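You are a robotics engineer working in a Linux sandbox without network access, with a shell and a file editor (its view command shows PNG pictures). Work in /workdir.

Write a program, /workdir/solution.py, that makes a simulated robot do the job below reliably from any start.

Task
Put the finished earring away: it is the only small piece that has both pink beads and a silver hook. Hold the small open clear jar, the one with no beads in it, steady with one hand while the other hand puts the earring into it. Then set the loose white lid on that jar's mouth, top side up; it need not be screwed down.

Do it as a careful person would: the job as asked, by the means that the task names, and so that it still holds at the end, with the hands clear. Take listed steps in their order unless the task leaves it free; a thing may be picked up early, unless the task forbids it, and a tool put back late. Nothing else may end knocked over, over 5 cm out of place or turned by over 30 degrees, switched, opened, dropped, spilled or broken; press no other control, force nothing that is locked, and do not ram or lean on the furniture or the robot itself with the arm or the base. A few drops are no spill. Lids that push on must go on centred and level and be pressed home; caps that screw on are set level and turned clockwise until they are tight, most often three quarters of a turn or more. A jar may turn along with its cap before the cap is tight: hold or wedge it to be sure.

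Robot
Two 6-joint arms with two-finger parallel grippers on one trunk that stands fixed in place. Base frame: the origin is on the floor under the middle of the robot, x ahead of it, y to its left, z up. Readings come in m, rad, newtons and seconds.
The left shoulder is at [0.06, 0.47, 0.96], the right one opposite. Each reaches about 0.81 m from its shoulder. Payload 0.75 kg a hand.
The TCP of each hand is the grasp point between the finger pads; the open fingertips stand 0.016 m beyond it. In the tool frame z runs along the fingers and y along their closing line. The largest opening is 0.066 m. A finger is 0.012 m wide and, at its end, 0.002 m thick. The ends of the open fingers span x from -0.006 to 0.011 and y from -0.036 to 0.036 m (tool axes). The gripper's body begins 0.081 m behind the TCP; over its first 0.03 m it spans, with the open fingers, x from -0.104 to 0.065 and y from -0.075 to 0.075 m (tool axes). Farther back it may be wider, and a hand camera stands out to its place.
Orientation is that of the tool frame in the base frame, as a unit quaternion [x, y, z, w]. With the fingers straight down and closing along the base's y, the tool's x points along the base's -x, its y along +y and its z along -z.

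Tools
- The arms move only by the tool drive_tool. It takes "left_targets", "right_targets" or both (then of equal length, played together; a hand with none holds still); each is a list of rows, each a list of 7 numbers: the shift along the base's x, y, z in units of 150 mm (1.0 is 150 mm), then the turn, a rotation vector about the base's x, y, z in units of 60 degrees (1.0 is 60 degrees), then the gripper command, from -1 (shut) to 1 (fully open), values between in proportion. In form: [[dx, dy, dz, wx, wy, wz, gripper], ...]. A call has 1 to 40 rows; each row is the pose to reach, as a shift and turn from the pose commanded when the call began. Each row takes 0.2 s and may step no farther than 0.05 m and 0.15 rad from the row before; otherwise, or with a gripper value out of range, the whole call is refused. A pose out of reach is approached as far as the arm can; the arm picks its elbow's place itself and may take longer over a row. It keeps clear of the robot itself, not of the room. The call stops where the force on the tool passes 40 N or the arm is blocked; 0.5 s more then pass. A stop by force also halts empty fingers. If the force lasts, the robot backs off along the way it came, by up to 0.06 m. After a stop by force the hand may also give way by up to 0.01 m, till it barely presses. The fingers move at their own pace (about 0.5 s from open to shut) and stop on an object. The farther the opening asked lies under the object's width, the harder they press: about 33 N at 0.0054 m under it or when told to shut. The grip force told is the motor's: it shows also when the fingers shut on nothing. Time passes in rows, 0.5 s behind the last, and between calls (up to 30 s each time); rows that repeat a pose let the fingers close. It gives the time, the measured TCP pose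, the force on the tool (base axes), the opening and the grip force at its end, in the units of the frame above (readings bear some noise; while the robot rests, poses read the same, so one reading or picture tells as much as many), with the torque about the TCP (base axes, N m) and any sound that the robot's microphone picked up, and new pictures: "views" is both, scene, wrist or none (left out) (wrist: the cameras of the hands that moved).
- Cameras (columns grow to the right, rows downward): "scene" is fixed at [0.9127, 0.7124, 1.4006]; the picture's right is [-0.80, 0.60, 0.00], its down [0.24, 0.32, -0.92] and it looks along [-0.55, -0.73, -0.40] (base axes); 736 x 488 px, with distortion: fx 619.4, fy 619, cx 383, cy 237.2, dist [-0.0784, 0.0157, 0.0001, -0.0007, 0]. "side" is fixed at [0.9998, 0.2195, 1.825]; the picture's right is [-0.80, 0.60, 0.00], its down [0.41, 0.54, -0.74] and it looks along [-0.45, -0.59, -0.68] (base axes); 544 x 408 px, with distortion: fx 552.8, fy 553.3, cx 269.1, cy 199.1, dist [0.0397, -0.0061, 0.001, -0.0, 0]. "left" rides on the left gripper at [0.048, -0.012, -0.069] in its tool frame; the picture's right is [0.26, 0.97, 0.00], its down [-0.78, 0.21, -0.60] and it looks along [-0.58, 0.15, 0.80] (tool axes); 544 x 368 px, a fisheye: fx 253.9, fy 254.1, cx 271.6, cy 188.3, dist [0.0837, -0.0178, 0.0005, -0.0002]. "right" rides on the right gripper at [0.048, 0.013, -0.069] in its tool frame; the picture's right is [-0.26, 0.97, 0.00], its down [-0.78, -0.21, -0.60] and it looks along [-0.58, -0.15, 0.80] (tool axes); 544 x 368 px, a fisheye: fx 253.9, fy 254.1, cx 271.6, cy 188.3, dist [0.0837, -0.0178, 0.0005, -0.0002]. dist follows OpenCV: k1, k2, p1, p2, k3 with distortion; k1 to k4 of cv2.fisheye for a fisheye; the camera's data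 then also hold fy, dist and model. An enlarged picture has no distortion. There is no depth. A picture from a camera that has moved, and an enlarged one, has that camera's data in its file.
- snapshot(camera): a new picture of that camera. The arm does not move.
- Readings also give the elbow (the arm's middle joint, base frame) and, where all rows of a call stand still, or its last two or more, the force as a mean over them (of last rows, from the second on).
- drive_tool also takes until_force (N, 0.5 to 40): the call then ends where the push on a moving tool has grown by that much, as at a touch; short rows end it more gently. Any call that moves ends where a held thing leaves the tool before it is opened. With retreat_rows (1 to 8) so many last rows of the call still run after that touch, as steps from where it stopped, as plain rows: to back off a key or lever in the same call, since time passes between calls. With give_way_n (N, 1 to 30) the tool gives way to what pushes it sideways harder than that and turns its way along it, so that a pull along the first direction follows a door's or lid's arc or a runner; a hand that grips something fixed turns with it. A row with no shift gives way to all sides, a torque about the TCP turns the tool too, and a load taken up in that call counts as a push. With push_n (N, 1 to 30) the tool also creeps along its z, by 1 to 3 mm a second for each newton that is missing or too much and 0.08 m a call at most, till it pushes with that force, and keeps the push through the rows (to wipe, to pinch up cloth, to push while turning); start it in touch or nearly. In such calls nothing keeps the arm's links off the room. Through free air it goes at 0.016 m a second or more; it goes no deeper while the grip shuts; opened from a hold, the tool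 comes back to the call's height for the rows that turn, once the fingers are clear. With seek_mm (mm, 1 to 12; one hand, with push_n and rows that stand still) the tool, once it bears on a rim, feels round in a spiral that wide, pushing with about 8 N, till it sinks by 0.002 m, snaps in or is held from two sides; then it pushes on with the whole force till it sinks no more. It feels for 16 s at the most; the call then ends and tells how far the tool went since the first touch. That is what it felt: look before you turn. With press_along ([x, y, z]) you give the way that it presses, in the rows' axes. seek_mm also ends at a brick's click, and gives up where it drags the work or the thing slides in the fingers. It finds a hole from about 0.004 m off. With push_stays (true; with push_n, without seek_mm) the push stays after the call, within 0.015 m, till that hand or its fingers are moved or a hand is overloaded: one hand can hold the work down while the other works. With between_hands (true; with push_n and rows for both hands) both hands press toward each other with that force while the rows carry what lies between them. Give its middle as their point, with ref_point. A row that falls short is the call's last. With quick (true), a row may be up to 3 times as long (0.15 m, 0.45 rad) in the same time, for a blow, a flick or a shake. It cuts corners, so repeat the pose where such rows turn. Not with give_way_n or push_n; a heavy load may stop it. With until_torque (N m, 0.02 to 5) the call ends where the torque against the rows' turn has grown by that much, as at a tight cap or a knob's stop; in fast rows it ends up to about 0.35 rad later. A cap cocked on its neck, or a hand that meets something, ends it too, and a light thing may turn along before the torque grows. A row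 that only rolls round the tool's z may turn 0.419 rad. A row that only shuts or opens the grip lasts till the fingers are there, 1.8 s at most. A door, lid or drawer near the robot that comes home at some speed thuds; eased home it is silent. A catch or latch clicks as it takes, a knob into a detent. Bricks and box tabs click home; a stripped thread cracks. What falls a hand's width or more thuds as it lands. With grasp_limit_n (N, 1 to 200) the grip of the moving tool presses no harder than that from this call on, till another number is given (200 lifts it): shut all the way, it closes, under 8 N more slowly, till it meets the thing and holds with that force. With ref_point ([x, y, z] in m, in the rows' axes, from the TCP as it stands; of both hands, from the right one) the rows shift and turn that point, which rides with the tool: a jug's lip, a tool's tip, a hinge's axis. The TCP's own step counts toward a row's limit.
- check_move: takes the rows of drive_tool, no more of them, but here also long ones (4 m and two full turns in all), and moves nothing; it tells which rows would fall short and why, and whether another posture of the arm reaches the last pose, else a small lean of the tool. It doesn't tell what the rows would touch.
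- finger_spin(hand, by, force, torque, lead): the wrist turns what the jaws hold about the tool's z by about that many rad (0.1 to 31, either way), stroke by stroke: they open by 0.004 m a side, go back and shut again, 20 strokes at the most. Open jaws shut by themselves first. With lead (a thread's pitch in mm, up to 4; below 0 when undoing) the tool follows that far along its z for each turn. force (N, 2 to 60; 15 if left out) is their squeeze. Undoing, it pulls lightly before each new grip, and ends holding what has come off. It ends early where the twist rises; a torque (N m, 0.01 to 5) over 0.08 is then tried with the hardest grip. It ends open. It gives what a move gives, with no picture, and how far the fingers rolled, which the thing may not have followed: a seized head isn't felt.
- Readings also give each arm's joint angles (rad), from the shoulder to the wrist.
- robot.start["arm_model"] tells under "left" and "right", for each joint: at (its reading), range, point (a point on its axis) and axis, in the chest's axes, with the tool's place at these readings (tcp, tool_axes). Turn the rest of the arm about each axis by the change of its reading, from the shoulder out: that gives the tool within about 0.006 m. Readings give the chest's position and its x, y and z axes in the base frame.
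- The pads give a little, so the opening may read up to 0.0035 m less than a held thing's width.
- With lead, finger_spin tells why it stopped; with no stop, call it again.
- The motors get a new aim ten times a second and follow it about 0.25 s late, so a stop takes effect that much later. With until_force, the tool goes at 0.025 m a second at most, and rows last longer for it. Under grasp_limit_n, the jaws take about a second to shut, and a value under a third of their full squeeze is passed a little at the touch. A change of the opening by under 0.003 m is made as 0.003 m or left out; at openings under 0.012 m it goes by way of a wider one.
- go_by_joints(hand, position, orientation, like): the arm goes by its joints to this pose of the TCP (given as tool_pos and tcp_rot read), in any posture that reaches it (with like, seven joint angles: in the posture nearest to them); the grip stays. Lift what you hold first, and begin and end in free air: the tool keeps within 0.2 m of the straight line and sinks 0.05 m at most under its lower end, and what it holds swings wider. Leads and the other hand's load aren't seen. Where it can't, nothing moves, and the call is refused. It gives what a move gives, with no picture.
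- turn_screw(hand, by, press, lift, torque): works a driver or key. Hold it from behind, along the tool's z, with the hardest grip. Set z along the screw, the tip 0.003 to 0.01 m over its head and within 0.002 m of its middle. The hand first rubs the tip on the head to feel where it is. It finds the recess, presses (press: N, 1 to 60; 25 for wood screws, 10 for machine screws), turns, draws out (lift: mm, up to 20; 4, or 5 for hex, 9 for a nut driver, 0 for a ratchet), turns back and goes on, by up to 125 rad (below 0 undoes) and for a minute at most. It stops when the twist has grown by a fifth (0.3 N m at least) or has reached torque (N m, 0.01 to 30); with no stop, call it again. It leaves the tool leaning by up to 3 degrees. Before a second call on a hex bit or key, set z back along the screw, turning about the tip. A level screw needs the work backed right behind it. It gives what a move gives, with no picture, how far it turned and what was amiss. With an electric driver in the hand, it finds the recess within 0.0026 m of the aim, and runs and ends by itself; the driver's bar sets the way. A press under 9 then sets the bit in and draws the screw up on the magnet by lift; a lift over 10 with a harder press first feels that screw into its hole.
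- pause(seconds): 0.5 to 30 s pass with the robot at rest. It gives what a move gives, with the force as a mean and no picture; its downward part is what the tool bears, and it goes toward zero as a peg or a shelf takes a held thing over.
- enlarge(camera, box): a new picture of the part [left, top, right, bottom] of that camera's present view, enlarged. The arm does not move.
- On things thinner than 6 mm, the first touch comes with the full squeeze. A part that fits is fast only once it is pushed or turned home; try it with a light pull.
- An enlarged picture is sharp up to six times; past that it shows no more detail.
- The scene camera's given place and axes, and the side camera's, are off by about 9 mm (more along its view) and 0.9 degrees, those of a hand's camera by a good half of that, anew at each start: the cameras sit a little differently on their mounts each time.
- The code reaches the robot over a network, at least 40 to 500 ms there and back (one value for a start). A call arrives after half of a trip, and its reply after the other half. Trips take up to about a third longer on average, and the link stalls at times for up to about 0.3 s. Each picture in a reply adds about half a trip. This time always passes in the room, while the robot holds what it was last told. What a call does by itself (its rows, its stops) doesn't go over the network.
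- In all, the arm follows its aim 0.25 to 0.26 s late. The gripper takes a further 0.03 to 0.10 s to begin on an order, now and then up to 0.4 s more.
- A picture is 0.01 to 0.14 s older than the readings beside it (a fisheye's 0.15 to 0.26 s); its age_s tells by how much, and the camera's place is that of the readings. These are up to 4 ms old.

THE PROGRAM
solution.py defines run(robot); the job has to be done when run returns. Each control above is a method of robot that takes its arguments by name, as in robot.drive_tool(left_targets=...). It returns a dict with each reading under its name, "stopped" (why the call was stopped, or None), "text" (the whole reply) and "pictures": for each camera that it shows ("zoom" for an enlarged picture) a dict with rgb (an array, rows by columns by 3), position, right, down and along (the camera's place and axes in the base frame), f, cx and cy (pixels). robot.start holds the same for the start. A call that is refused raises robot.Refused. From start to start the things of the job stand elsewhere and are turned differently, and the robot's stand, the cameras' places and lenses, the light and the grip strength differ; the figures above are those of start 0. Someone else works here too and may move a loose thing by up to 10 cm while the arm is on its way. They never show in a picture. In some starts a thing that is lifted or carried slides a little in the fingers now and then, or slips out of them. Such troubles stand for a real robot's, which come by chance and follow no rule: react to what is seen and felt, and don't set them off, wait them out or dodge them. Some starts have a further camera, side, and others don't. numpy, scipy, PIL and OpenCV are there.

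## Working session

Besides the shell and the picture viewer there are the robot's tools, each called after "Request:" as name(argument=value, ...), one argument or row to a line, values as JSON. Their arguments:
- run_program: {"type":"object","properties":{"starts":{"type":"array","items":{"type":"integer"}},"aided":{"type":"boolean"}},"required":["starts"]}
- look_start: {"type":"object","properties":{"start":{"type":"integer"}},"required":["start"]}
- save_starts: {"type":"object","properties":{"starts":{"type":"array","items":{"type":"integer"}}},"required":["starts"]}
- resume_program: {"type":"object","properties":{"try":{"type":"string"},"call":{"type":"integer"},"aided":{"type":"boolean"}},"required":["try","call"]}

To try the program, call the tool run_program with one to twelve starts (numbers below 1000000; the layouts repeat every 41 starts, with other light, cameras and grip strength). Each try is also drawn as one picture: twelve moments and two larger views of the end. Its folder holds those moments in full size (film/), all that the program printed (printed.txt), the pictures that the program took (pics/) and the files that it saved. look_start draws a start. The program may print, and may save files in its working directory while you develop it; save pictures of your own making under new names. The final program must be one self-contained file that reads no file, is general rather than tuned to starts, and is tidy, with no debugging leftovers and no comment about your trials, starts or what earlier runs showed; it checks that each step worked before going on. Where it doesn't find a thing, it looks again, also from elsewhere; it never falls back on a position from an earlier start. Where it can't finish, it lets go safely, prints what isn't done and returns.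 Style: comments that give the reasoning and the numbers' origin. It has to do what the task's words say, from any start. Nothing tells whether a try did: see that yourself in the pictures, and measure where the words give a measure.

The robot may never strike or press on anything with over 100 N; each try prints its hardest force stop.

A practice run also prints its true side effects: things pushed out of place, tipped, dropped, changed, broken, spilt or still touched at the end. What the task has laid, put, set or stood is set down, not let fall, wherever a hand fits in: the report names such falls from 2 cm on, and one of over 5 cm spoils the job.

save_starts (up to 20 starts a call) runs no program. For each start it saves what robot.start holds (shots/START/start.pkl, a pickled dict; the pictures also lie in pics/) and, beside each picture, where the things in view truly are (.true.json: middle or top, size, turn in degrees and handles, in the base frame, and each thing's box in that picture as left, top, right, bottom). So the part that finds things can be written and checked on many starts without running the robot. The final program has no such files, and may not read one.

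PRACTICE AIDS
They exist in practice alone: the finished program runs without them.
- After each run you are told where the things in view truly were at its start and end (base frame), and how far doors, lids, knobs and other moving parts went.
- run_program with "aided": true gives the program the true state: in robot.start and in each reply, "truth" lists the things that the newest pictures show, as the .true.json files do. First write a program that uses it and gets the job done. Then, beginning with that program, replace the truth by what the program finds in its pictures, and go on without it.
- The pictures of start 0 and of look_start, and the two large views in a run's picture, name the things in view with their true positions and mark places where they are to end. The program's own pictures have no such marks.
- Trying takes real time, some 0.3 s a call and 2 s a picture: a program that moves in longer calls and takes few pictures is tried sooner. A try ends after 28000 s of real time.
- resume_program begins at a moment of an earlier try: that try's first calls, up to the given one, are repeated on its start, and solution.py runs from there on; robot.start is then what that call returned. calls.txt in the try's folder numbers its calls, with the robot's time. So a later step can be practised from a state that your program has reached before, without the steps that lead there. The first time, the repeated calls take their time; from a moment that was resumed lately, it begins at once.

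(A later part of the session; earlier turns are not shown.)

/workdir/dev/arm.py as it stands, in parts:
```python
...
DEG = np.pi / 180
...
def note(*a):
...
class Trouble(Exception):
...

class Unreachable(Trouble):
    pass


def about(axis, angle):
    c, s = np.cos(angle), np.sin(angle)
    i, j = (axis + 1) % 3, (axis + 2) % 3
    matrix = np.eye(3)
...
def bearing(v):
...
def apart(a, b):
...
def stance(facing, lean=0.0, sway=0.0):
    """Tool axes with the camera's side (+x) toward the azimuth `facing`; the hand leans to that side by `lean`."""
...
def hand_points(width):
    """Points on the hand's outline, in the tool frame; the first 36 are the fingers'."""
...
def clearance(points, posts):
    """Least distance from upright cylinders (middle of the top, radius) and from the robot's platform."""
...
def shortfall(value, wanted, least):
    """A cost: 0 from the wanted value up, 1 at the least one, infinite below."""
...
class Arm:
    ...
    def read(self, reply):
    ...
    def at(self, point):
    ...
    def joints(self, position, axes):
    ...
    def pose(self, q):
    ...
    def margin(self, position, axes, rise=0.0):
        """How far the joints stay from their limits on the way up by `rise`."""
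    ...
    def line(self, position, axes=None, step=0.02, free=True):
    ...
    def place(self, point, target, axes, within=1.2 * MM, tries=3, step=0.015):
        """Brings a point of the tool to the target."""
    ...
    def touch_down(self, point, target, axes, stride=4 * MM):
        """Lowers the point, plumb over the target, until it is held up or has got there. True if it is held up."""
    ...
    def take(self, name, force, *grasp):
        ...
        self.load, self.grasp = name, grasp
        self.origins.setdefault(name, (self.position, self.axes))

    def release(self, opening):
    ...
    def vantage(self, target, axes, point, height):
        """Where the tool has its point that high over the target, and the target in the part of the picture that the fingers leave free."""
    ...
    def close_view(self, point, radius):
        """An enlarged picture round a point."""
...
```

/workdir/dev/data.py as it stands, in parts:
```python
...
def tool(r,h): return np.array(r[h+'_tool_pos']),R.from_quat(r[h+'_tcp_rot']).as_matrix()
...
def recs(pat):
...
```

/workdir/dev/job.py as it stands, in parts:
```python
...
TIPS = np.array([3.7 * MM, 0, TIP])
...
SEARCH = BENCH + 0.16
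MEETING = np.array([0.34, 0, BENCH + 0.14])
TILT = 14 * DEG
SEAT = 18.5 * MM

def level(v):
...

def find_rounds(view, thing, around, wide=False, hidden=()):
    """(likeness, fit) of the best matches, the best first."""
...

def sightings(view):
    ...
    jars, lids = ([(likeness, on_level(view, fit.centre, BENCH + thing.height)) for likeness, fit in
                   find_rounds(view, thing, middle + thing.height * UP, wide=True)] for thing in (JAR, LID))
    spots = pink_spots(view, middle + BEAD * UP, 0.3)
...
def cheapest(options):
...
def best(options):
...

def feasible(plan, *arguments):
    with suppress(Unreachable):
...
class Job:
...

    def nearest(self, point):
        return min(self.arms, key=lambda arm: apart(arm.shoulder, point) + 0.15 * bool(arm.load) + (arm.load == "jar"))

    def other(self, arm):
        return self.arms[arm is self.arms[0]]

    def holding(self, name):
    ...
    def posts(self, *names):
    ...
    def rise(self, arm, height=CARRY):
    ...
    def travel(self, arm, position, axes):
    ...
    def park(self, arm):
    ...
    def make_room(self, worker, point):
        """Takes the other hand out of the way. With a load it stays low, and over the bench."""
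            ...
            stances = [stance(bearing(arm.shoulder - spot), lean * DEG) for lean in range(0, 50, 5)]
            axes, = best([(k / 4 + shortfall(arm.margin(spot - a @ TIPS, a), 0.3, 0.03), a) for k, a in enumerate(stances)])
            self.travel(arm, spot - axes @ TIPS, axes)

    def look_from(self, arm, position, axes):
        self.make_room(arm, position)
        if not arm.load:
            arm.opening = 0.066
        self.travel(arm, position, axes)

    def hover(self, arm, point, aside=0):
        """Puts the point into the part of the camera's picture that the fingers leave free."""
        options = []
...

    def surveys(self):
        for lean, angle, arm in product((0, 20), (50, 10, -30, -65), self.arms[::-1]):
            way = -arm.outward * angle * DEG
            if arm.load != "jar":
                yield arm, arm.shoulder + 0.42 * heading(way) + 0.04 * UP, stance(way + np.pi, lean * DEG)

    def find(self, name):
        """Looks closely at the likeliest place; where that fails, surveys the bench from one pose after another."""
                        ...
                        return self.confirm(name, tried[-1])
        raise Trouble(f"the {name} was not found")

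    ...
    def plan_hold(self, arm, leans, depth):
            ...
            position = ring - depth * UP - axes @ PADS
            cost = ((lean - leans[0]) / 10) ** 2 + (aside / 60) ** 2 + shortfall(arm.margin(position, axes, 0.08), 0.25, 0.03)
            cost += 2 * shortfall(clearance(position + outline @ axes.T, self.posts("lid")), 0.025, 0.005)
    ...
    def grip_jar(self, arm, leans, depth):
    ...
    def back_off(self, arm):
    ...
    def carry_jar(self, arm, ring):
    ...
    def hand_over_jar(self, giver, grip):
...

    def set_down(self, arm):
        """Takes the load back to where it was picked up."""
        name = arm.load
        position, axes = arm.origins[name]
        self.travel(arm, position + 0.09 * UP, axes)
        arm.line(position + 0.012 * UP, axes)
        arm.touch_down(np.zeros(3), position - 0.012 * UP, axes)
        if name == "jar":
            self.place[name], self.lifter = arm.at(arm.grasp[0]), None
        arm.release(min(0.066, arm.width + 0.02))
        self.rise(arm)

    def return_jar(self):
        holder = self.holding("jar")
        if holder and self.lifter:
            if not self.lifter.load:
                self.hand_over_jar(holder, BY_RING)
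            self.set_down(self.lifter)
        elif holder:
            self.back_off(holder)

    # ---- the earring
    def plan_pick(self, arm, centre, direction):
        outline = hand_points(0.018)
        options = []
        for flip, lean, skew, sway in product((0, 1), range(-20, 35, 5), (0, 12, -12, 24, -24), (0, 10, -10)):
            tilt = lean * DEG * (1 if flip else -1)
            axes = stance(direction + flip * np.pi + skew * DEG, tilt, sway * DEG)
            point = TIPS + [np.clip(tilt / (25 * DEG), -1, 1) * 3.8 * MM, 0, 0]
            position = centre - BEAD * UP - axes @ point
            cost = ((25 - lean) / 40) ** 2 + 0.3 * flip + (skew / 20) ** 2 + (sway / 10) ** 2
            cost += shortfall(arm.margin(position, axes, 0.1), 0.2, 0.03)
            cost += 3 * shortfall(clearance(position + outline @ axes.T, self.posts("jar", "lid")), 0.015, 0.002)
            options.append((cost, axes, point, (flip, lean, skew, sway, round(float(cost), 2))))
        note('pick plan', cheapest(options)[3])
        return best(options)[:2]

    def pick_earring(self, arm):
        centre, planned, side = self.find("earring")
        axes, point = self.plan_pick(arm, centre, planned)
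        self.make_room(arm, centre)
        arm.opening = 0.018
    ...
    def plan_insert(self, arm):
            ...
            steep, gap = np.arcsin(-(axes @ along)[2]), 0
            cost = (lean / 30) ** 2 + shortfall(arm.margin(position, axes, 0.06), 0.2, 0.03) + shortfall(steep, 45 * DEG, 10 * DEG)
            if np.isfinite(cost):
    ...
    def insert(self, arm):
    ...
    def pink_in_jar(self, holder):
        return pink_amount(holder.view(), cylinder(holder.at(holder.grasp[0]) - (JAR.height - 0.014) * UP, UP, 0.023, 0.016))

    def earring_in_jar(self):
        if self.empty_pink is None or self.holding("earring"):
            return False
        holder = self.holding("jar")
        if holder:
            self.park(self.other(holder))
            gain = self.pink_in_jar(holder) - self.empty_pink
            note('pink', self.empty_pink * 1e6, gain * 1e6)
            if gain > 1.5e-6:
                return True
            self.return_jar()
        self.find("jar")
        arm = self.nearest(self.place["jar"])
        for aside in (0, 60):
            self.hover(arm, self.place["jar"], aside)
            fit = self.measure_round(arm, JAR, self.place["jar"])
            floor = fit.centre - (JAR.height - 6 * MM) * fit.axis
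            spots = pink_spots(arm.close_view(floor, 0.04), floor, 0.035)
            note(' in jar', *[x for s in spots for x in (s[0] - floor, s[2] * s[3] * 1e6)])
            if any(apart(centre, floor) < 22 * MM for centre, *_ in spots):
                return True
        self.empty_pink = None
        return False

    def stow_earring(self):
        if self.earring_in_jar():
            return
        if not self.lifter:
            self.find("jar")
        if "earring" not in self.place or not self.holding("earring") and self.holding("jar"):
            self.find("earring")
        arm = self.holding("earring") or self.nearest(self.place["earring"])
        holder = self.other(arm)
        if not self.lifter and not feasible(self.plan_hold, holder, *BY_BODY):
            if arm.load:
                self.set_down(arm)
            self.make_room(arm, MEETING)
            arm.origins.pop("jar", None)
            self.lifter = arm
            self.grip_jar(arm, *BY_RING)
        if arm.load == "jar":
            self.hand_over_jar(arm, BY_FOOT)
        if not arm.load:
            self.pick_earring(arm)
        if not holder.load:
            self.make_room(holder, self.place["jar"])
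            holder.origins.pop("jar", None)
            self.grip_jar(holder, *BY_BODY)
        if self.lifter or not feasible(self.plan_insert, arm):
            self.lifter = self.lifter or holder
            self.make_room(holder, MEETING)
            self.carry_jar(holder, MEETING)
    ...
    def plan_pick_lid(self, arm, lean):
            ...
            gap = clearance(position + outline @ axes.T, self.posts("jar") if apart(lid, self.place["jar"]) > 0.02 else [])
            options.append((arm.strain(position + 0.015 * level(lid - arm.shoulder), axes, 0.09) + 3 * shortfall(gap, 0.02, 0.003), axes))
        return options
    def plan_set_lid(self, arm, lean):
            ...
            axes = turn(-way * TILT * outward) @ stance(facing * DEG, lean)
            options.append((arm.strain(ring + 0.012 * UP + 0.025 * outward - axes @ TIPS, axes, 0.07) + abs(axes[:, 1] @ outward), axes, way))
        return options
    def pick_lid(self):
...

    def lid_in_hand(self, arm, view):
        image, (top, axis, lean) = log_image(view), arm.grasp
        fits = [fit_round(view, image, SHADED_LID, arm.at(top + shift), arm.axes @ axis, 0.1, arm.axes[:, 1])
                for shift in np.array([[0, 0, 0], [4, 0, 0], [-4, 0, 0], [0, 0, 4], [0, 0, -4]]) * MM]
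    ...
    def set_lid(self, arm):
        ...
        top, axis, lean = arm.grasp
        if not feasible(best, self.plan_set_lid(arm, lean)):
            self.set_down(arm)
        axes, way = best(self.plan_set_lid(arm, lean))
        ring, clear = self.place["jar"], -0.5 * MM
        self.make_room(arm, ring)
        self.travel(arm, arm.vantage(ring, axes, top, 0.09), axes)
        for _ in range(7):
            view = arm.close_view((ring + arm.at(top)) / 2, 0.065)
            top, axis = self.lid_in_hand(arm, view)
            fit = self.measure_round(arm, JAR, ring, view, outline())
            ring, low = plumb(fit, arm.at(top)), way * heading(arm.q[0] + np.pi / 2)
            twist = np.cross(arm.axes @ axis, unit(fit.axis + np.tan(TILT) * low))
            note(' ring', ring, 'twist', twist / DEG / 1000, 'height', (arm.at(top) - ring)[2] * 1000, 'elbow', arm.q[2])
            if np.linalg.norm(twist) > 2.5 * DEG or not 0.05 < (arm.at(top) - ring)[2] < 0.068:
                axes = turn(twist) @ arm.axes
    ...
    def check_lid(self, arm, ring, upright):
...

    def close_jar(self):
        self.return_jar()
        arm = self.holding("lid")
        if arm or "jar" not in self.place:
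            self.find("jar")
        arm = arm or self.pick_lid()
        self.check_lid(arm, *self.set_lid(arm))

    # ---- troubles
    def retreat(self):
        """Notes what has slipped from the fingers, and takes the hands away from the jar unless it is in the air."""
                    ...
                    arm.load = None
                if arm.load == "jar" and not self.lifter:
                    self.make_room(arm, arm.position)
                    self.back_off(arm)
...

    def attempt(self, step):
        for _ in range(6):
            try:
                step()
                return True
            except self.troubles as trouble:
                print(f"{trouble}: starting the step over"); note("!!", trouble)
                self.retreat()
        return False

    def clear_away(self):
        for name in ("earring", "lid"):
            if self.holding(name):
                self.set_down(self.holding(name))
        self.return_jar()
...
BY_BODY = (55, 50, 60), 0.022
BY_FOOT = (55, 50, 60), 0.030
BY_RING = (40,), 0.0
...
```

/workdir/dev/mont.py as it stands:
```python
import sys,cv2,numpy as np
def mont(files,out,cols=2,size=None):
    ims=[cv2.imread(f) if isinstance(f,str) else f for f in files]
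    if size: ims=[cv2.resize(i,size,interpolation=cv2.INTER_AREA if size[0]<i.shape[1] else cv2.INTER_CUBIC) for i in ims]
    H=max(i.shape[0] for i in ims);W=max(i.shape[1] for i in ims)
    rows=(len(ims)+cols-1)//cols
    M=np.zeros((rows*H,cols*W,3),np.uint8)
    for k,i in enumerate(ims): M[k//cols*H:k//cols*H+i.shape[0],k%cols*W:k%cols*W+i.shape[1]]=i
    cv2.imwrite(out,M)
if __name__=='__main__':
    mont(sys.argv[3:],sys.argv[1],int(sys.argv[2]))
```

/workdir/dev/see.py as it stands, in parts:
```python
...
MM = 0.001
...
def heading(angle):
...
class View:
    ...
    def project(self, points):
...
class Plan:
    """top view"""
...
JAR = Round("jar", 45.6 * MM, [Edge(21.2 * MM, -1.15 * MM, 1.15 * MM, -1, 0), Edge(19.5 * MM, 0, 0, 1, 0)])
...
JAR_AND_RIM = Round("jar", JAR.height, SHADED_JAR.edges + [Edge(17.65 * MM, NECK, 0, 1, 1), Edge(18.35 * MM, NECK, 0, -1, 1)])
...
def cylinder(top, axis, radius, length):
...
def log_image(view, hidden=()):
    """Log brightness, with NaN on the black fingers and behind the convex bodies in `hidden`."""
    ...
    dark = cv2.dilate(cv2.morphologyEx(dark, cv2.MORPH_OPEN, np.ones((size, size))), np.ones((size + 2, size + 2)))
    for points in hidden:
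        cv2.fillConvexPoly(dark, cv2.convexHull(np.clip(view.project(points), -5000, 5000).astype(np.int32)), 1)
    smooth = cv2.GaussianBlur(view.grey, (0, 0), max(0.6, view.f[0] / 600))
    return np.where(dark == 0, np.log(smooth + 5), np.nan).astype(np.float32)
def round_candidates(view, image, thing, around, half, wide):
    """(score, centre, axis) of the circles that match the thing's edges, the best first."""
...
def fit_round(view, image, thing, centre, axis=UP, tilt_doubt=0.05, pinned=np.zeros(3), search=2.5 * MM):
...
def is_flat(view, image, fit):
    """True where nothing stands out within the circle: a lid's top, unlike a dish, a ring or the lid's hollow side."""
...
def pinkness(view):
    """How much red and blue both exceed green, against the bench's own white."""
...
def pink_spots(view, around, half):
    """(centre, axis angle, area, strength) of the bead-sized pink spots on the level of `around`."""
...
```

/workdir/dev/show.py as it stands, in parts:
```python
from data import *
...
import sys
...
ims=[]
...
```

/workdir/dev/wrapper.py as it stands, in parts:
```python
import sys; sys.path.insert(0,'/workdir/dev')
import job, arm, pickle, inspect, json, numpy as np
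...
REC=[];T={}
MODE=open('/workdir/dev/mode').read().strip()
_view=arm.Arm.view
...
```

```bash
cd /workdir && cat > dev/t23.py <<'E'
from data import *
from job import *
from mont import mont
import sys
ims=[]
for pat in sys.argv[1:]:
 for run,k,v in recs(pat):
    if v.stack[0]=='close_view' and v.stack[1]=='set_lid' and v.rgb.shape[0]>0 and np.linalg.norm(v.tool[0]-v.place['jar'])>0.045:
        im=log_image(v);g=v.place['jar']
        c=round_candidates(v,im,JAR,g,0.04,False)[:6]
        o=[]
        for th in (JAR,JAR_AND_RIM):
            fs=sorted([fit_round(v,im,th,ce,ax) for _,ce,ax in c],key=lambda f:-f.quality)
            F=fs[0];F2=fit_round(v,im,th,F.centre,F.axis,search=1.2*MM)
            o+=[np.round(F.centre*1000).astype(int),np.round(F.axis[:2]*1000).astype(int),round(F.quality,2),'>',np.round(F2.axis[:2]*1000).astype(int),round(F2.quality,2),'|']
        print(run[9:],k,*o)
        x=v.rgb.astype(np.uint8)[...,::-1].copy();x=cv2.resize(x,None,fx=3,fy=3,interpolation=cv2.INTER_CUBIC)
        for p,a in zip(F2.debug[2],F2.debug[1]): cv2.circle(x,tuple(int(t) for t in np.nan_to_num(p*3+1)),2,(0,255,0) if a>0.5 else (0,0,255),-1)
        u=np.clip((v.project(F.centre)*3).astype(int),260,9999);ims.append(cv2.resize(x[u[1]-260:u[1]+260,u[0]-260:u[0]+260],(380,380),interpolation=cv2.INTER_AREA))
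mont(ims[:8],'v/a.png',4)
E
python dev/t23.py 037_start7 '037_start1$' 037_start3 037_start6 037_start8 037_start9 037_start11 037_start12 2>/dev/null
```

```text
7 24 [313  99 807] [ 35 -43] 0.62 > [ 38 -45] 0.6 | [315  98 804] [  9 -42] 0.68 > [ 10 -41] 0.68 |
7 27 [314  99 806] [ 30 -28] 0.52 > [ 36 -35] 0.51 | [315  98 804] [ 11 -30] 0.62 > [ 14 -31] 0.59 |
7 28 [313  97 804] [ 28 -40] 0.57 > [ 31 -44] 0.57 | [314  96 803] [ 10 -41] 0.66 > [  9 -42] 0.65 |
7 29 [317  96 801] [106 -10] 0.54 > [107 -11] 0.55 | [318  96 801] [ 31 -23] 0.59 > [ 32 -25] 0.6 |
7 30 [317  96 800] [105   5] 0.56 > [106   1] 0.56 | [317  95 800] [ 34 -26] 0.59 > [ 36 -26] 0.59 |
7 31 [316  95 798] [102  45] 0.56 > [108  33] 0.55 | [314  97 803] [  6 -41] 0.62 > [  7 -42] 0.6 |
7 32 [317  96 801] [103   5] 0.5 > [105  -2] 0.47 | [317  96 801] [ 34 -19] 0.55 > [ 34 -20] 0.54 |
7 33 [313  97 804] [ 31 -47] 0.54 > [ 36 -53] 0.52 | [314  96 803] [  8 -41] 0.65 > [  8 -42] 0.62 |
7 36 [314  99 806] [ 29 -27] 0.55 > [ 35 -35] 0.54 | [314  98 805] [ 11 -33] 0.61 > [ 11 -31] 0.61 |
1 24 [ 403 -105  806] [21  6] 0.76 > [22  4] 0.75 | [ 403 -105  806] [16  3] 0.7 > [16  3] 0.7 |
1 25 [ 403 -106  806] [23  4] 0.64 > [24  4] 0.64 | [ 404 -107  803] [63 19] 0.61 > [69 23] 0.58 |
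1 26 [ 403 -106  806] [25  6] 0.74 > [26  5] 0.74 | [ 404 -108  803] [56 28] 0.61 > [58 29] 0.59 |
1 33 [ 413 -118  805] [21 42] 0.87 > [22 41] 0.86 | [ 414 -118  805] [21 38] 0.71 > [22 40] 0.69 |
1 34 [ 413 -117  805] [29 36] 0.82 > [29 34] 0.82 | [ 413 -117  805] [29 31] 0.72 > [29 33] 0.71 |
3 24 [442 -74 810] [ 29 -66] 0.89 > [ 30 -65] 0.89 | [442 -74 809] [ 22 -58] 0.7 > [ 29 -60] 0.68 |
3 25 [441 -73 809] [ 41 -65] 0.88 > [ 42 -63] 0.87 | [441 -73 809] [ 40 -61] 0.68 > [ 40 -60] 0.66 |
6 26 [382  72 810] [26 30] 0.9 > [28 29] 0.89 | [382  71 810] [23 29] 0.87 > [23 28] 0.85 |
6 27 [383  72 811] [24 33] 0.9 > [24 30] 0.89 | [383  72 811] [19 28] 0.86 > [19 27] 0.85 |
8 24 [319 -75 805] [  6 -11] 0.93 > [ 6 -9] 0.92 | [319 -75 805] [ 5 -9] 0.79 > [  8 -11] 0.77 |
8 25 [319 -75 805] [10 -8] 0.9 > [ 11 -10] 0.9 | [319 -75 805] [ 10 -12] 0.79 > [  7 -12] 0.78 |
9 24 [361  67 808] [-95 -18] 0.53 > [-92 -22] 0.53 | [361  66 807] [-78 -24] 0.57 > [-75 -25] 0.55 |
9 25 [360  66 805] [-42 -35] 0.64 > [-47 -34] 0.64 | [360  66 805] [-56 -27] 0.68 > [-55 -28] 0.64 |
9 27 [356  62 805] [-55 -27] 0.62 > [-38 -25] 0.59 | [355  63 805] [-63 -28] 0.61 > [-48 -25] 0.59 |
9 28 [356  62 804] [-30 -15] 0.57 > [-19 -14] 0.57 | [356  62 804] [-31 -14] 0.6 > [-27 -15] 0.57 |
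11 26 [319  48 808] [-7  3] 0.89 > [-6  1] 0.88 | [319  48 808] [-7  2] 0.73 > [-6  1] 0.71 |
11 27 [318  47 808] [-9 -2] 0.93 > [-8  0] 0.92 | [318  47 808] [-10   0] 0.76 > [-8  2] 0.74 |
12 24 [360  53 806] [ 37 -57] 0.94 > [ 38 -56] 0.94 | [360  53 806] [ 36 -56] 0.8 > [ 37 -55] 0.77 |
12 25 [360  51 807] [ 42 -43] 0.77 > [ 43 -47] 0.75 | [360  51 807] [ 44 -48] 0.7 > [ 44 -51] 0.65 |
```

View /workdir/v/a.png

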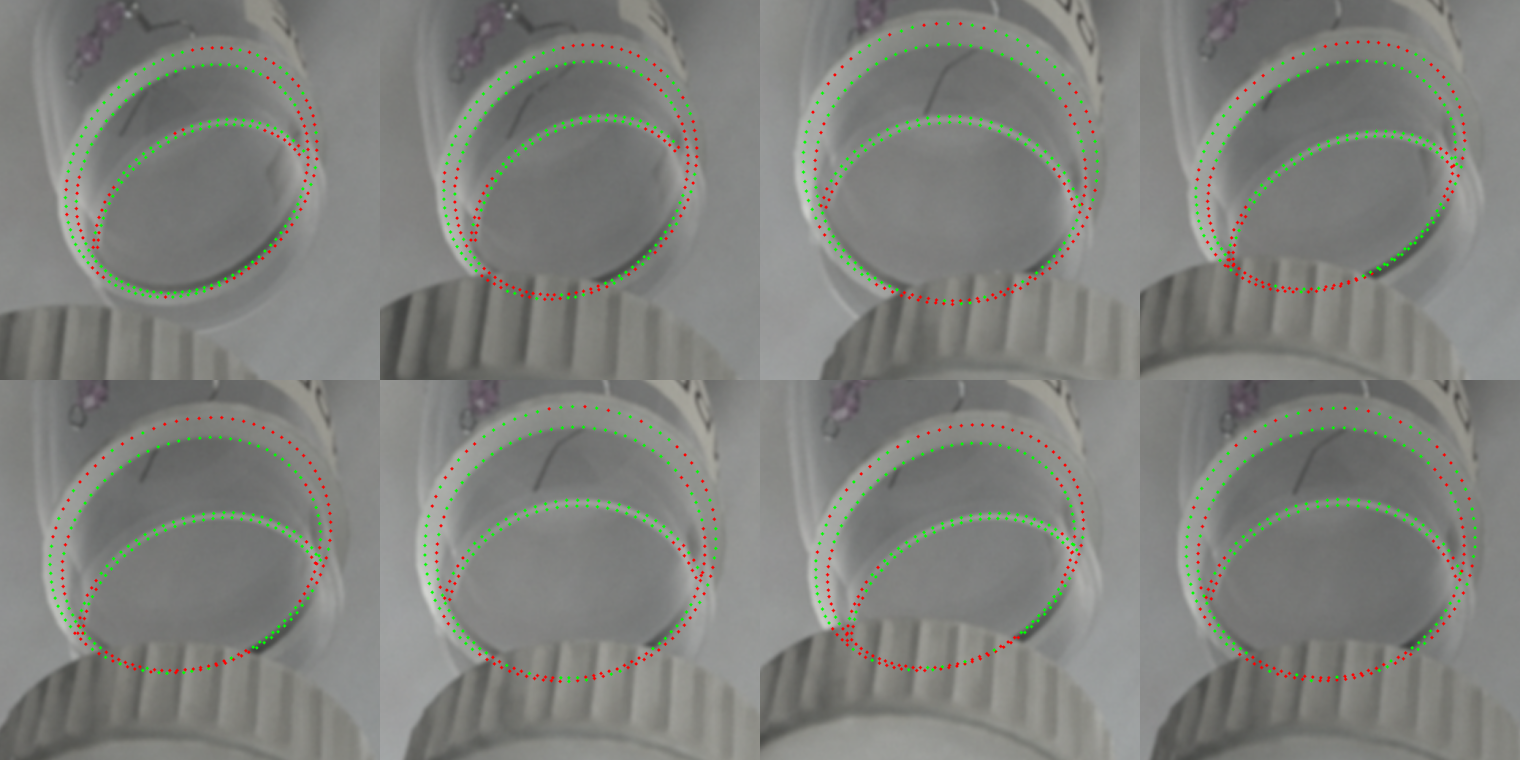

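```bash
cd /workdir && python - <<'E'
import sys; sys.path.insert(0,'dev')
from data import *
for run,k,v in recs('037_start10'):
    if 13<=k<=24: print(k,v.side,v.stack[:3],v.truth.get('spare bead jar'),np.round(v.tool[0],3))
E
sed -n '44,60p' runs/037_start10/calls.txt | tr '\n' ';'; python dev/show.py 037_start10 "14<=k<=21" 4 380
```

```text
13 right ['close_view', 'measure_earring', 'pick_earring'] [ 0.451 -0.116  0.789] [ 0.509 -0.22   0.775]
14 left ['close_view', 'measure_round', 'grip_jar'] [ 0.478 -0.185  0.789] [ 0.427 -0.085  0.856]
15 left ['close_view', 'measure_round', 'grip_jar'] [ 0.478 -0.185  0.789] [ 0.46  -0.162  0.835]
16 right ['confirm', 'find', 'stow_earring'] [ 0.478 -0.185  0.789] [ 0.494 -0.171  0.938]
17 right ['close_view', 'measure_round', 'confirm'] [ 0.478 -0.185  0.789] [ 0.494 -0.171  0.938]
18 right ['close_view', 'measure_round', 'grip_jar'] [ 0.471 -0.162  0.789] [ 0.437 -0.188  0.879]
19 right ['close_view', 'measure_round', 'grip_jar'] [ 0.471 -0.162  0.789] [ 0.449 -0.172  0.843]
20 right ['confirm', 'find', 'stow_earring'] [ 0.462 -0.149  0.789] [ 0.477 -0.123  0.932]
21 right ['close_view', 'measure_round', 'confirm'] [ 0.462 -0.149  0.789] [ 0.477 -0.123  0.932]
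22 right ['confirm', 'find', 'pick_earring'] [ 0.462 -0.149  0.789] [ 0.534 -0.21   0.932]
23 right ['close_view', 'measure_earring', 'confirm'] [ 0.462 -0.149  0.789] [ 0.534 -0.21   0.932]
24 right ['close_view', 'measure_earring', 'pick_earring'] [ 0.462 -0.149  0.789] [ 0.491 -0.219  0.881]
44 107.9 s drive_tool;45 109.0 s drive_tool;46 111.1 s drive_tool;47 113.6 s drive_tool;48 122.0 s drive_tool;49 122.2 s enlarge;50 126.2 s drive_tool;51 127.9 s drive_tool;52 128.1 s enlarge;53 131.8 s drive_tool;54 133.7 s drive_tool;55 136.8 s drive_tool;56 139.3 s drive_tool;57 141.7 s drive_tool;58 142.9 s drive_tool;59 143.9 s drive_tool;60 147.8 s drive_tool;8
```

View /workdir/v/a.png

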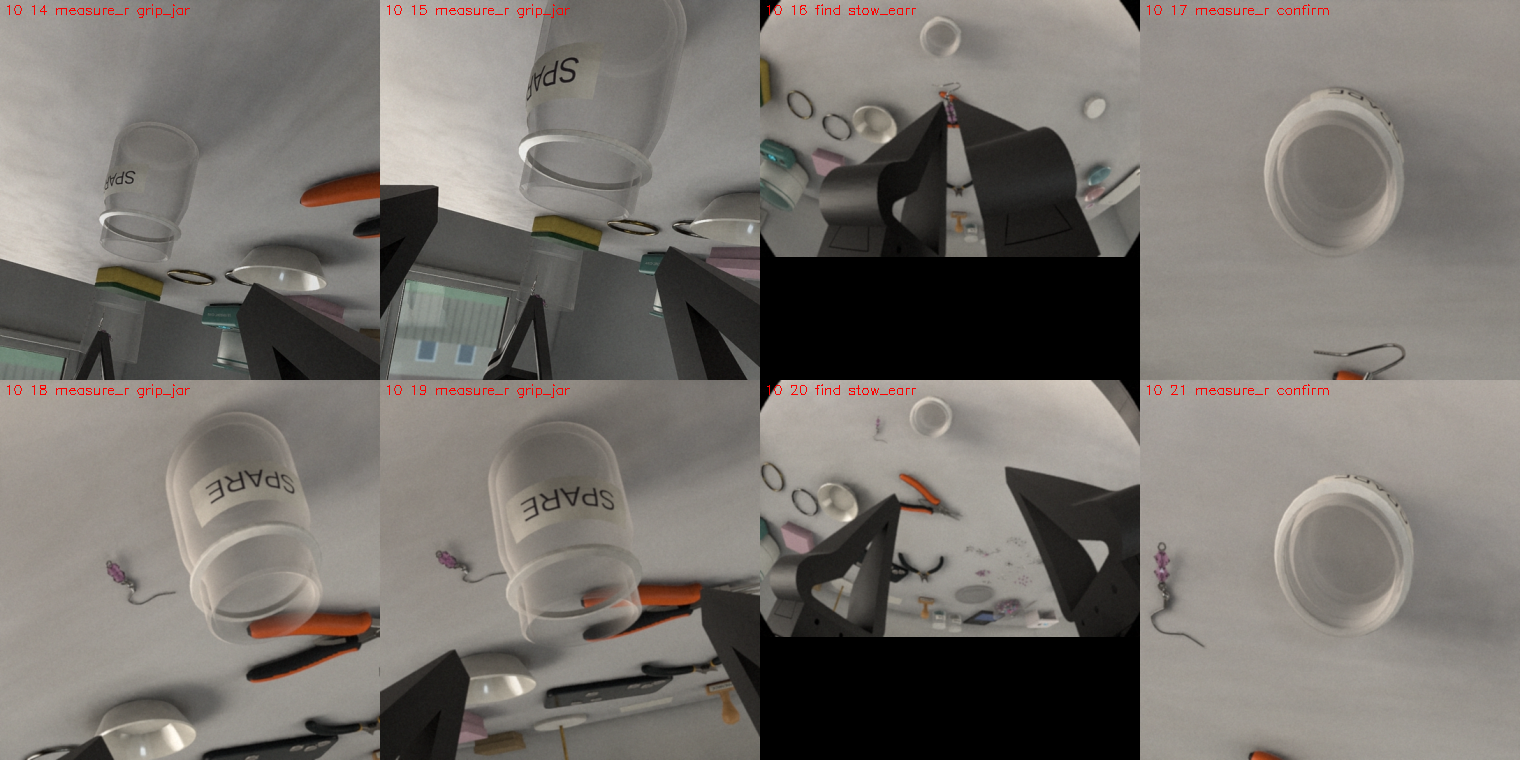

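```bash
cd /workdir && cat > dev/ed.py <<'E'
def sub(path, old, new, n=1):
    path='/workdir/dev/'+path+'.py'
    s=open(path).read()
    assert s.count(old)==n,(path,old,s.count(old))
    open(path,'w').write(s.replace(old,new))
def func(path, name, new):
    """replace a method or function by name"""
    import re
    path='/workdir/dev/'+path+'.py'
    s=open(path).read()
    m=re.search(r'^( *)def '+name+r'\(',s,re.M);assert m,name
    ind=m.group(1)
    e=re.search(r'^(?: {0,%d}\S)'%len(ind),s[m.end():].split('\n',1)[1],re.M)
    end=len(s) if not e else s.index('\n',m.end())+1+e.start()
    tail='\n' if ind else '\n\n'
    open(path,'w').write(s[:m.start()]+(new.strip('\n')+'\n'+tail if new else '')+s[end:])
E
python - <<'E'
import sys; sys.path.insert(0,'/workdir/dev')
from ed import *
func('arm','strain','''
    def strain(self, position, axes, rise=0.0, wanted=0.2):
        """A cost of the pose: for joints near their limits, and for a nearly straight elbow."""
        return shortfall(self.margin(position, axes, rise), wanted, 0.03) + 3 * shortfall(self.joints(position, axes)[2], 0.95, 0.3)

    def twist(self, position, axes):
        return np.abs(self.joints(position, axes)[[3, 5]]).sum()
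''')
sub('arm','''class Unreachable(Trouble):
    pass
''','''class Unreachable(Trouble):
    pass


class NotFound(Trouble):
    pass
''')
func('job','find_rounds','''
def find_rounds(view, thing, around):
    """(likeness, fit) of the best matches in a wide picture."""
    image = log_image(view)
    fits = [(score, fit_round(view, image, thing, *start)) for score, *start in round_candidates(view, image, thing, around, 0.3, True)[:7]]
    return [(score * fit.quality, fit) for score, fit in fits if abs(fit.centre[2] - around[2]) < 0.045]


def close_fit(view, thing, around, hidden=()):
    """The best match in a close picture, if there is a good one."""
    image = log_image(view, hidden)
    starts = [start for _, *start in round_candidates(view, image, thing, around, 0.08, False)]
    fits = [fit_round(view, image, thing, *start) for start in starts[:4]]
    if thing is JAR and all(fit.quality < 0.8 for fit in fits):
        fits += [fit_round(view, image, JAR_AND_RIM, *start) for start in starts[:10]]
    note('   qualities', [round(float(f.quality), 2) for f in fits])
    fits = [fit for fit in fits if abs(fit.centre[2] - around[2]) < 0.03
            and (fit.quality > 0.52 if thing is JAR else fit.quality > 0.6 and is_flat(view, image, fit))]
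    return max(fits, key=lambda fit: fit.quality, default=None)
''')
sub('job','middle + thing.height * UP, wide=True)]','middle + thing.height * UP)]')
func('job','measure_round','''
    def measure_round(self, arm, thing, guess, radius=0.055, hidden=()):
        fit = close_fit(arm.close_view(guess, radius), thing, guess, hidden)
        if not fit:
            raise Trouble(f"the {thing.name} is not where it was")
        note(' measure', arm.side, thing.name, fit.centre, fit.axis, fit.quality)
        self.place[thing.name] = fit.centre
        return fit
''')
func('job','nearest','''
    def nearest(self, point):
        """The arm to look or work there: the nearer one, but a free one if it can."""
        return min(self.arms, key=lambda arm: (arm.load == "jar", bool(arm.load) or apart(arm.shoulder, point) > 0.72, apart(arm.shoulder, point)))
''')
func('job','look_from','''
    def look_from(self, arm, position, axes):
        if arm.load:
            self.set_down(arm)
        self.make_room(arm, position)
        arm.opening = 0.066
        self.travel(arm, position, axes)
''')
func('job','hover','''
    def hover(self, arm, point, aside=0, slant=0):
        """Puts the point into the part of the camera's picture that the fingers leave free."""
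        options = []
        for lean, facing in product(range(0, 60, 5), range(-90, 120, 30)):
            axes = stance(bearing(arm.shoulder - point) + facing * DEG, lean * DEG)
            position = arm.vantage(point, axes, TIPS, SEARCH - point[2])
            options.append((abs(lean - slant) / 30 + abs(facing - aside) / 90 + arm.strain(position, axes), position, axes))
        self.look_from(arm, *best(options))
''')
func('job','surveys','''
    def surveys(self):
        """Poses that show the arms' whole reach between them; those of a hand with a load come last."""
        poses = [(arm, -arm.outward * angle * DEG, lean * DEG) for lean, angle, arm in product((0, 20), (50, 10, -30, -65), self.arms[::-1])]
        return [(arm, arm.shoulder + 0.42 * heading(way) + 0.04 * UP, stance(way + np.pi, lean))
                for arm, way, lean in sorted(poses, key=lambda pose: bool(pose[0].load)) if arm.load != "jar"]
''')
sub('job','raise Trouble(f"the {name} was not found")','raise NotFound(f"the {name} was not found")')
sub('job','axes, = best([(k / 4 + shortfall(arm.margin(spot - a @ TIPS, a), 0.3, 0.03), a)','axes, = best([(k / 4 + arm.strain(spot - a @ TIPS, a), a)')
sub('job','shortfall(arm.margin(position, axes, 0.08), 0.25, 0.03)','arm.strain(position, axes, 0.08)')
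sub('job','cost += shortfall(arm.margin(position, axes, 0.1), 0.2, 0.03)','cost += arm.strain(position, axes, 0.1)')
sub('job','shortfall(arm.margin(position, axes, 0.06), 0.2, 0.03)','arm.strain(position, axes, 0.06)')
sub('job','''            options.append((arm.strain(position + 0.015 * level(lid - arm.shoulder), axes, 0.09) + 3 * shortfall(gap, 0.02, 0.003), axes))''',
'''            options.append((arm.strain(position, axes, 0.09, 0.35) + 0.15 * arm.twist(position, axes) + 3 * shortfall(gap, 0.02, 0.003), axes))''')
sub('job','''            options.append((arm.strain(ring + 0.012 * UP + 0.025 * outward - axes @ TIPS, axes, 0.07) + abs(axes[:, 1] @ outward), axes, way))''',
'''            position = ring + 0.012 * UP + 0.01 * outward - axes @ TIPS
            options.append((arm.strain(position, axes, 0.07, 0.35) + 0.15 * arm.twist(position, axes) + abs(axes[:, 1] @ outward), axes, way))''')
func('job','set_down','''
    def set_down(self, arm):
        """Takes the load back to where it was picked up, or beside that place if the jar now stands there."""
        name = arm.load
        origin, axes = arm.origins[name]
        outline = hand_points(0.066) @ axes.T
        spots = [origin + way * heading(angle) for way in (0, 0.02, 0.04, 0.06) for angle in ANGLES[::10]]
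        position = min(spots, key=lambda spot: apart(spot, origin) - 3 * min(clearance(spot + outline, self.posts("jar")), 0.02))
        self.travel(arm, position + 0.09 * UP, axes)
        arm.line(position + 0.015 * UP, axes)
        arm.touch_down(np.zeros(3), position - 0.015 * UP, axes)
        self.place[name] = arm.at(arm.grasp[0])
        arm.release(min(0.066, arm.width + 0.02))
        self.rise(arm)

    def free_spots(self, arm):
        """(cost, shift) of the places for the jar that both arms reach well, by how far and how littered they are."""
        jar, view = self.place["jar"], arm.view()
        plan = Plan(view, jar - JAR.height * UP, 0.24, 2 * MM)
        own = plan.of(silhouette(view, cylinder(jar + NECK * UP, UP, 0.027, 0.06))) > 0
        rough = ~(np.hypot(*np.gradient(plan.of(log_image(view)))) < 0.035) & ~own
        litter = ndimage.uniform_filter(np.float32(rough), 30)
        others = [self.place[name] for name in ("lid", "earring") if name in self.place]
        between = [jar + part * (other - jar) for other in others for part in np.linspace(0, 1, 20)]
        return [(apart(spot, jar) + 2 * mess, (spot - jar) * [1, 1, 0]) for spot, mess in zip(plan.points[::4, ::4].reshape(-1, 3), litter[::4, ::4].ravel())
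                if spot[0] > 0.3 and all(apart(spot, each.shoulder) < SHARED - 0.03 for each in self.arms)
                and any(apart(spot, point) < 0.035 for point in between) and all(apart(spot, other) > 0.075 for other in others)]

    def bring_jar(self):
        """Finds the jar, and moves it along the bench if one of the arms would have to stretch for it."""
        self.find("jar")
        arm = min(self.arms, key=lambda arm: apart(arm.shoulder, self.place["jar"]))
        if apart(self.other(arm).shoulder, self.place["jar"]) < SHARED:
            return
        self.hover(arm, self.place["jar"])
        self.measure_round(arm, JAR, self.place["jar"])
        spots = self.free_spots(arm)
        if spots:
            shift, = best(spots)
            note('bring jar', shift, cheapest(spots)[0])
            self.grip_jar(arm, *BY_BODY)
            goal, axes = arm.position + shift, arm.axes
            arm.line(arm.position + 0.018 * UP)
            arm.line(goal + 0.018 * UP, axes, 0.01)
            arm.touch_down(np.zeros(3), goal - 0.015 * UP, axes)
            self.place["jar"] = arm.at(arm.grasp[0])
            self.back_off(arm)
''')
sub('job','''            self.set_down(self.lifter)
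''','''            self.set_down(self.lifter)
            self.lifter = None
''')
sub('job','TILT = 14 * DEG\n','SHARED = 0.68\nTILT = 14 * DEG\n')
func('see','pink_amount','''
def silhouette(view, body):
    """A mask of the picture for the points' convex hull."""
    hull = cv2.convexHull(np.clip(view.project(body), -5000, 5000).astype(np.int32))
    return cv2.fillConvexPoly(np.zeros(view.grey.shape, np.float32), hull, 1)


def pink_amount(view, body):
    """Area times pinkness, as for the spots, within the outline of a convex body."""
    pink = pinkness(view) * silhouette(view, body)
    return pink[pink > 0.04].sum() * (np.linalg.norm(body.mean(0) - view.position) / view.f[0]) ** 2
''')
sub('see','''    for points in hidden:
        cv2.fillConvexPoly(dark, cv2.convexHull(np.clip(view.project(points), -5000, 5000).astype(np.int32)), 1)
''','''    dark = sum((silhouette(view, body) for body in hidden), dark)
''')
func('job','earring_in_jar','''
    def earring_in_jar(self):
        """Once the earring has left the fingers at the jar: is it in? The holder sees it through the wall, else a hand looks from above."""
        if self.empty_pink is None or self.holding("earring"):
            return False
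        holder = self.holding("jar")
        if holder:
            self.park(self.other(holder))
            gain = self.pink_in_jar(holder) - self.empty_pink
            note('pink', self.empty_pink * 1e6, gain * 1e6)
            if gain > 1.5e-6:
                return True
            self.return_jar()
        self.find("jar")
        arm = self.nearest(self.place["jar"])
        for aside, slant in ((0, 0), (60, 30), (-60, 30)):
            self.hover(arm, self.place["jar"], aside, slant)
            fit = self.measure_round(arm, JAR, self.place["jar"])
            floor = fit.centre - (JAR.height - 5 * MM) * fit.axis
            spots = pink_spots(arm.close_view(floor, 0.04), floor, 0.035)
            note(' in jar', *[x for s in spots for x in (s[0] - floor, s[2] * s[3] * 1e6)])
            if any(apart(centre, floor) < 21 * MM for centre, *_ in spots):
                return True
        return False
''')
func('job','stow_earring','''
    def stow_earring(self):
        if self.earring_in_jar():
            return
        if "earring" not in self.place:
            self.find("earring")
        if not self.lifter:
            self.bring_jar()
        arm = self.holding("earring") or self.lifter or self.nearest(self.place["earring"])
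        holder = self.other(arm)
        if not self.lifter and apart(holder.shoulder, self.place["jar"]) > SHARED + 0.04:
            self.grip_jar(arm, *BY_RING)
            self.lifter = arm
        if arm.load == "jar":
            self.hand_over_jar(arm, BY_FOOT)
        if not arm.load:
            self.pick_earring(arm)
        if self.lifter:
            self.carry_jar(holder, MEETING)
        else:
            self.make_room(holder, self.place["jar"])
            self.grip_jar(holder, *BY_BODY)
        self.empty_pink = self.pink_in_jar(holder)
        self.insert(arm)
        if not self.earring_in_jar():
            raise Trouble("the earring is not seen in the jar")
''')
sub('job','''        centre, planned, side = self.find("earring")
''','''        centre, planned, side = self.find("earring")
        self.empty_pink = None
''')
sub('arm','''        self.origins.setdefault(name, (self.position, self.axes))
''','''        if self.position[2] < BENCH + 0.075:
            self.origins[name] = self.position, self.axes
''')
func('job','close_jar','''
    def close_jar(self):
        self.return_jar()
        if self.holding("lid") or "jar" not in self.place:
            self.bring_jar()
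        arm = self.holding("lid") or self.pick_lid()
        self.check_lid(arm, *self.set_lid(arm))
''')
sub('job','''            view = arm.close_view((ring + arm.at(top)) / 2, 0.065)
            top, axis = self.lid_in_hand(arm, view)
            fit = self.measure_round(arm, JAR, ring, view, outline())
''','''            top, axis = self.lid_in_hand(arm)
            fit = self.measure_round(arm, JAR, ring, 0.04 if turn_number else 0.055, outline())
''')
sub('job','        for _ in range(7):\n','        for turn_number in range(8):\n')
sub('job','if np.linalg.norm(twist) > 2.5 * DEG or not','if np.linalg.norm(twist) > (2 + 0.7 * turn_number) * DEG or not')
sub('job','''    def lid_in_hand(self, arm, view):
        image, (top, axis, lean) = log_image(view), arm.grasp
''','''    def lid_in_hand(self, arm):
        top, axis, lean = arm.grasp
        view = arm.close_view(arm.at(top), 0.04)
        image = log_image(view)
''')
sub('job','''                if arm.load == "jar" and not self.lifter:
''','''                if arm.load == "jar" and not self.lifter and (self.empty_pink is None or self.holding("earring")):
''')
func('job','attempt','''
    def attempt(self, step):
        """Six tries; a fruitless search of the whole bench counts for three."""
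        tries = 6
        while tries > 0:
            try:
                step()
                return True
            except self.troubles as trouble:
                print(f"{trouble}: starting the step over"); note("!!", trouble)
                tries -= 3 if isinstance(trouble, NotFound) else 1
                self.retreat()
        return False
''')
func('job','feasible','')
sub('job','''        if not feasible(best, self.plan_set_lid(arm, lean)):
            self.set_down(arm)
        axes, way = best(self.plan_set_lid(arm, lean))
''','''        cost, axes, way = cheapest(self.plan_set_lid(arm, lean))
        if cost > 3:
            self.set_down(arm)
            raise Trouble("the jar is out of this hand's reach")
''')
E
cd /workdir && sed -i 's/find_rounds(v,JAR,\([a-z.\x27\[]*\]*\))/XX/' /dev/null; python -c "
import sys; sys.path.insert(0,'dev')
import job"; grep -n "Unreachable\|feasible" dev/*.py | grep -v _v
```

```text
dev/arm.py:21:class Unreachable(Trouble):
dev/job.py:67:        raise Unreachable("no pose in reach")sed: couldn't edit /dev/null: not a regular file
```

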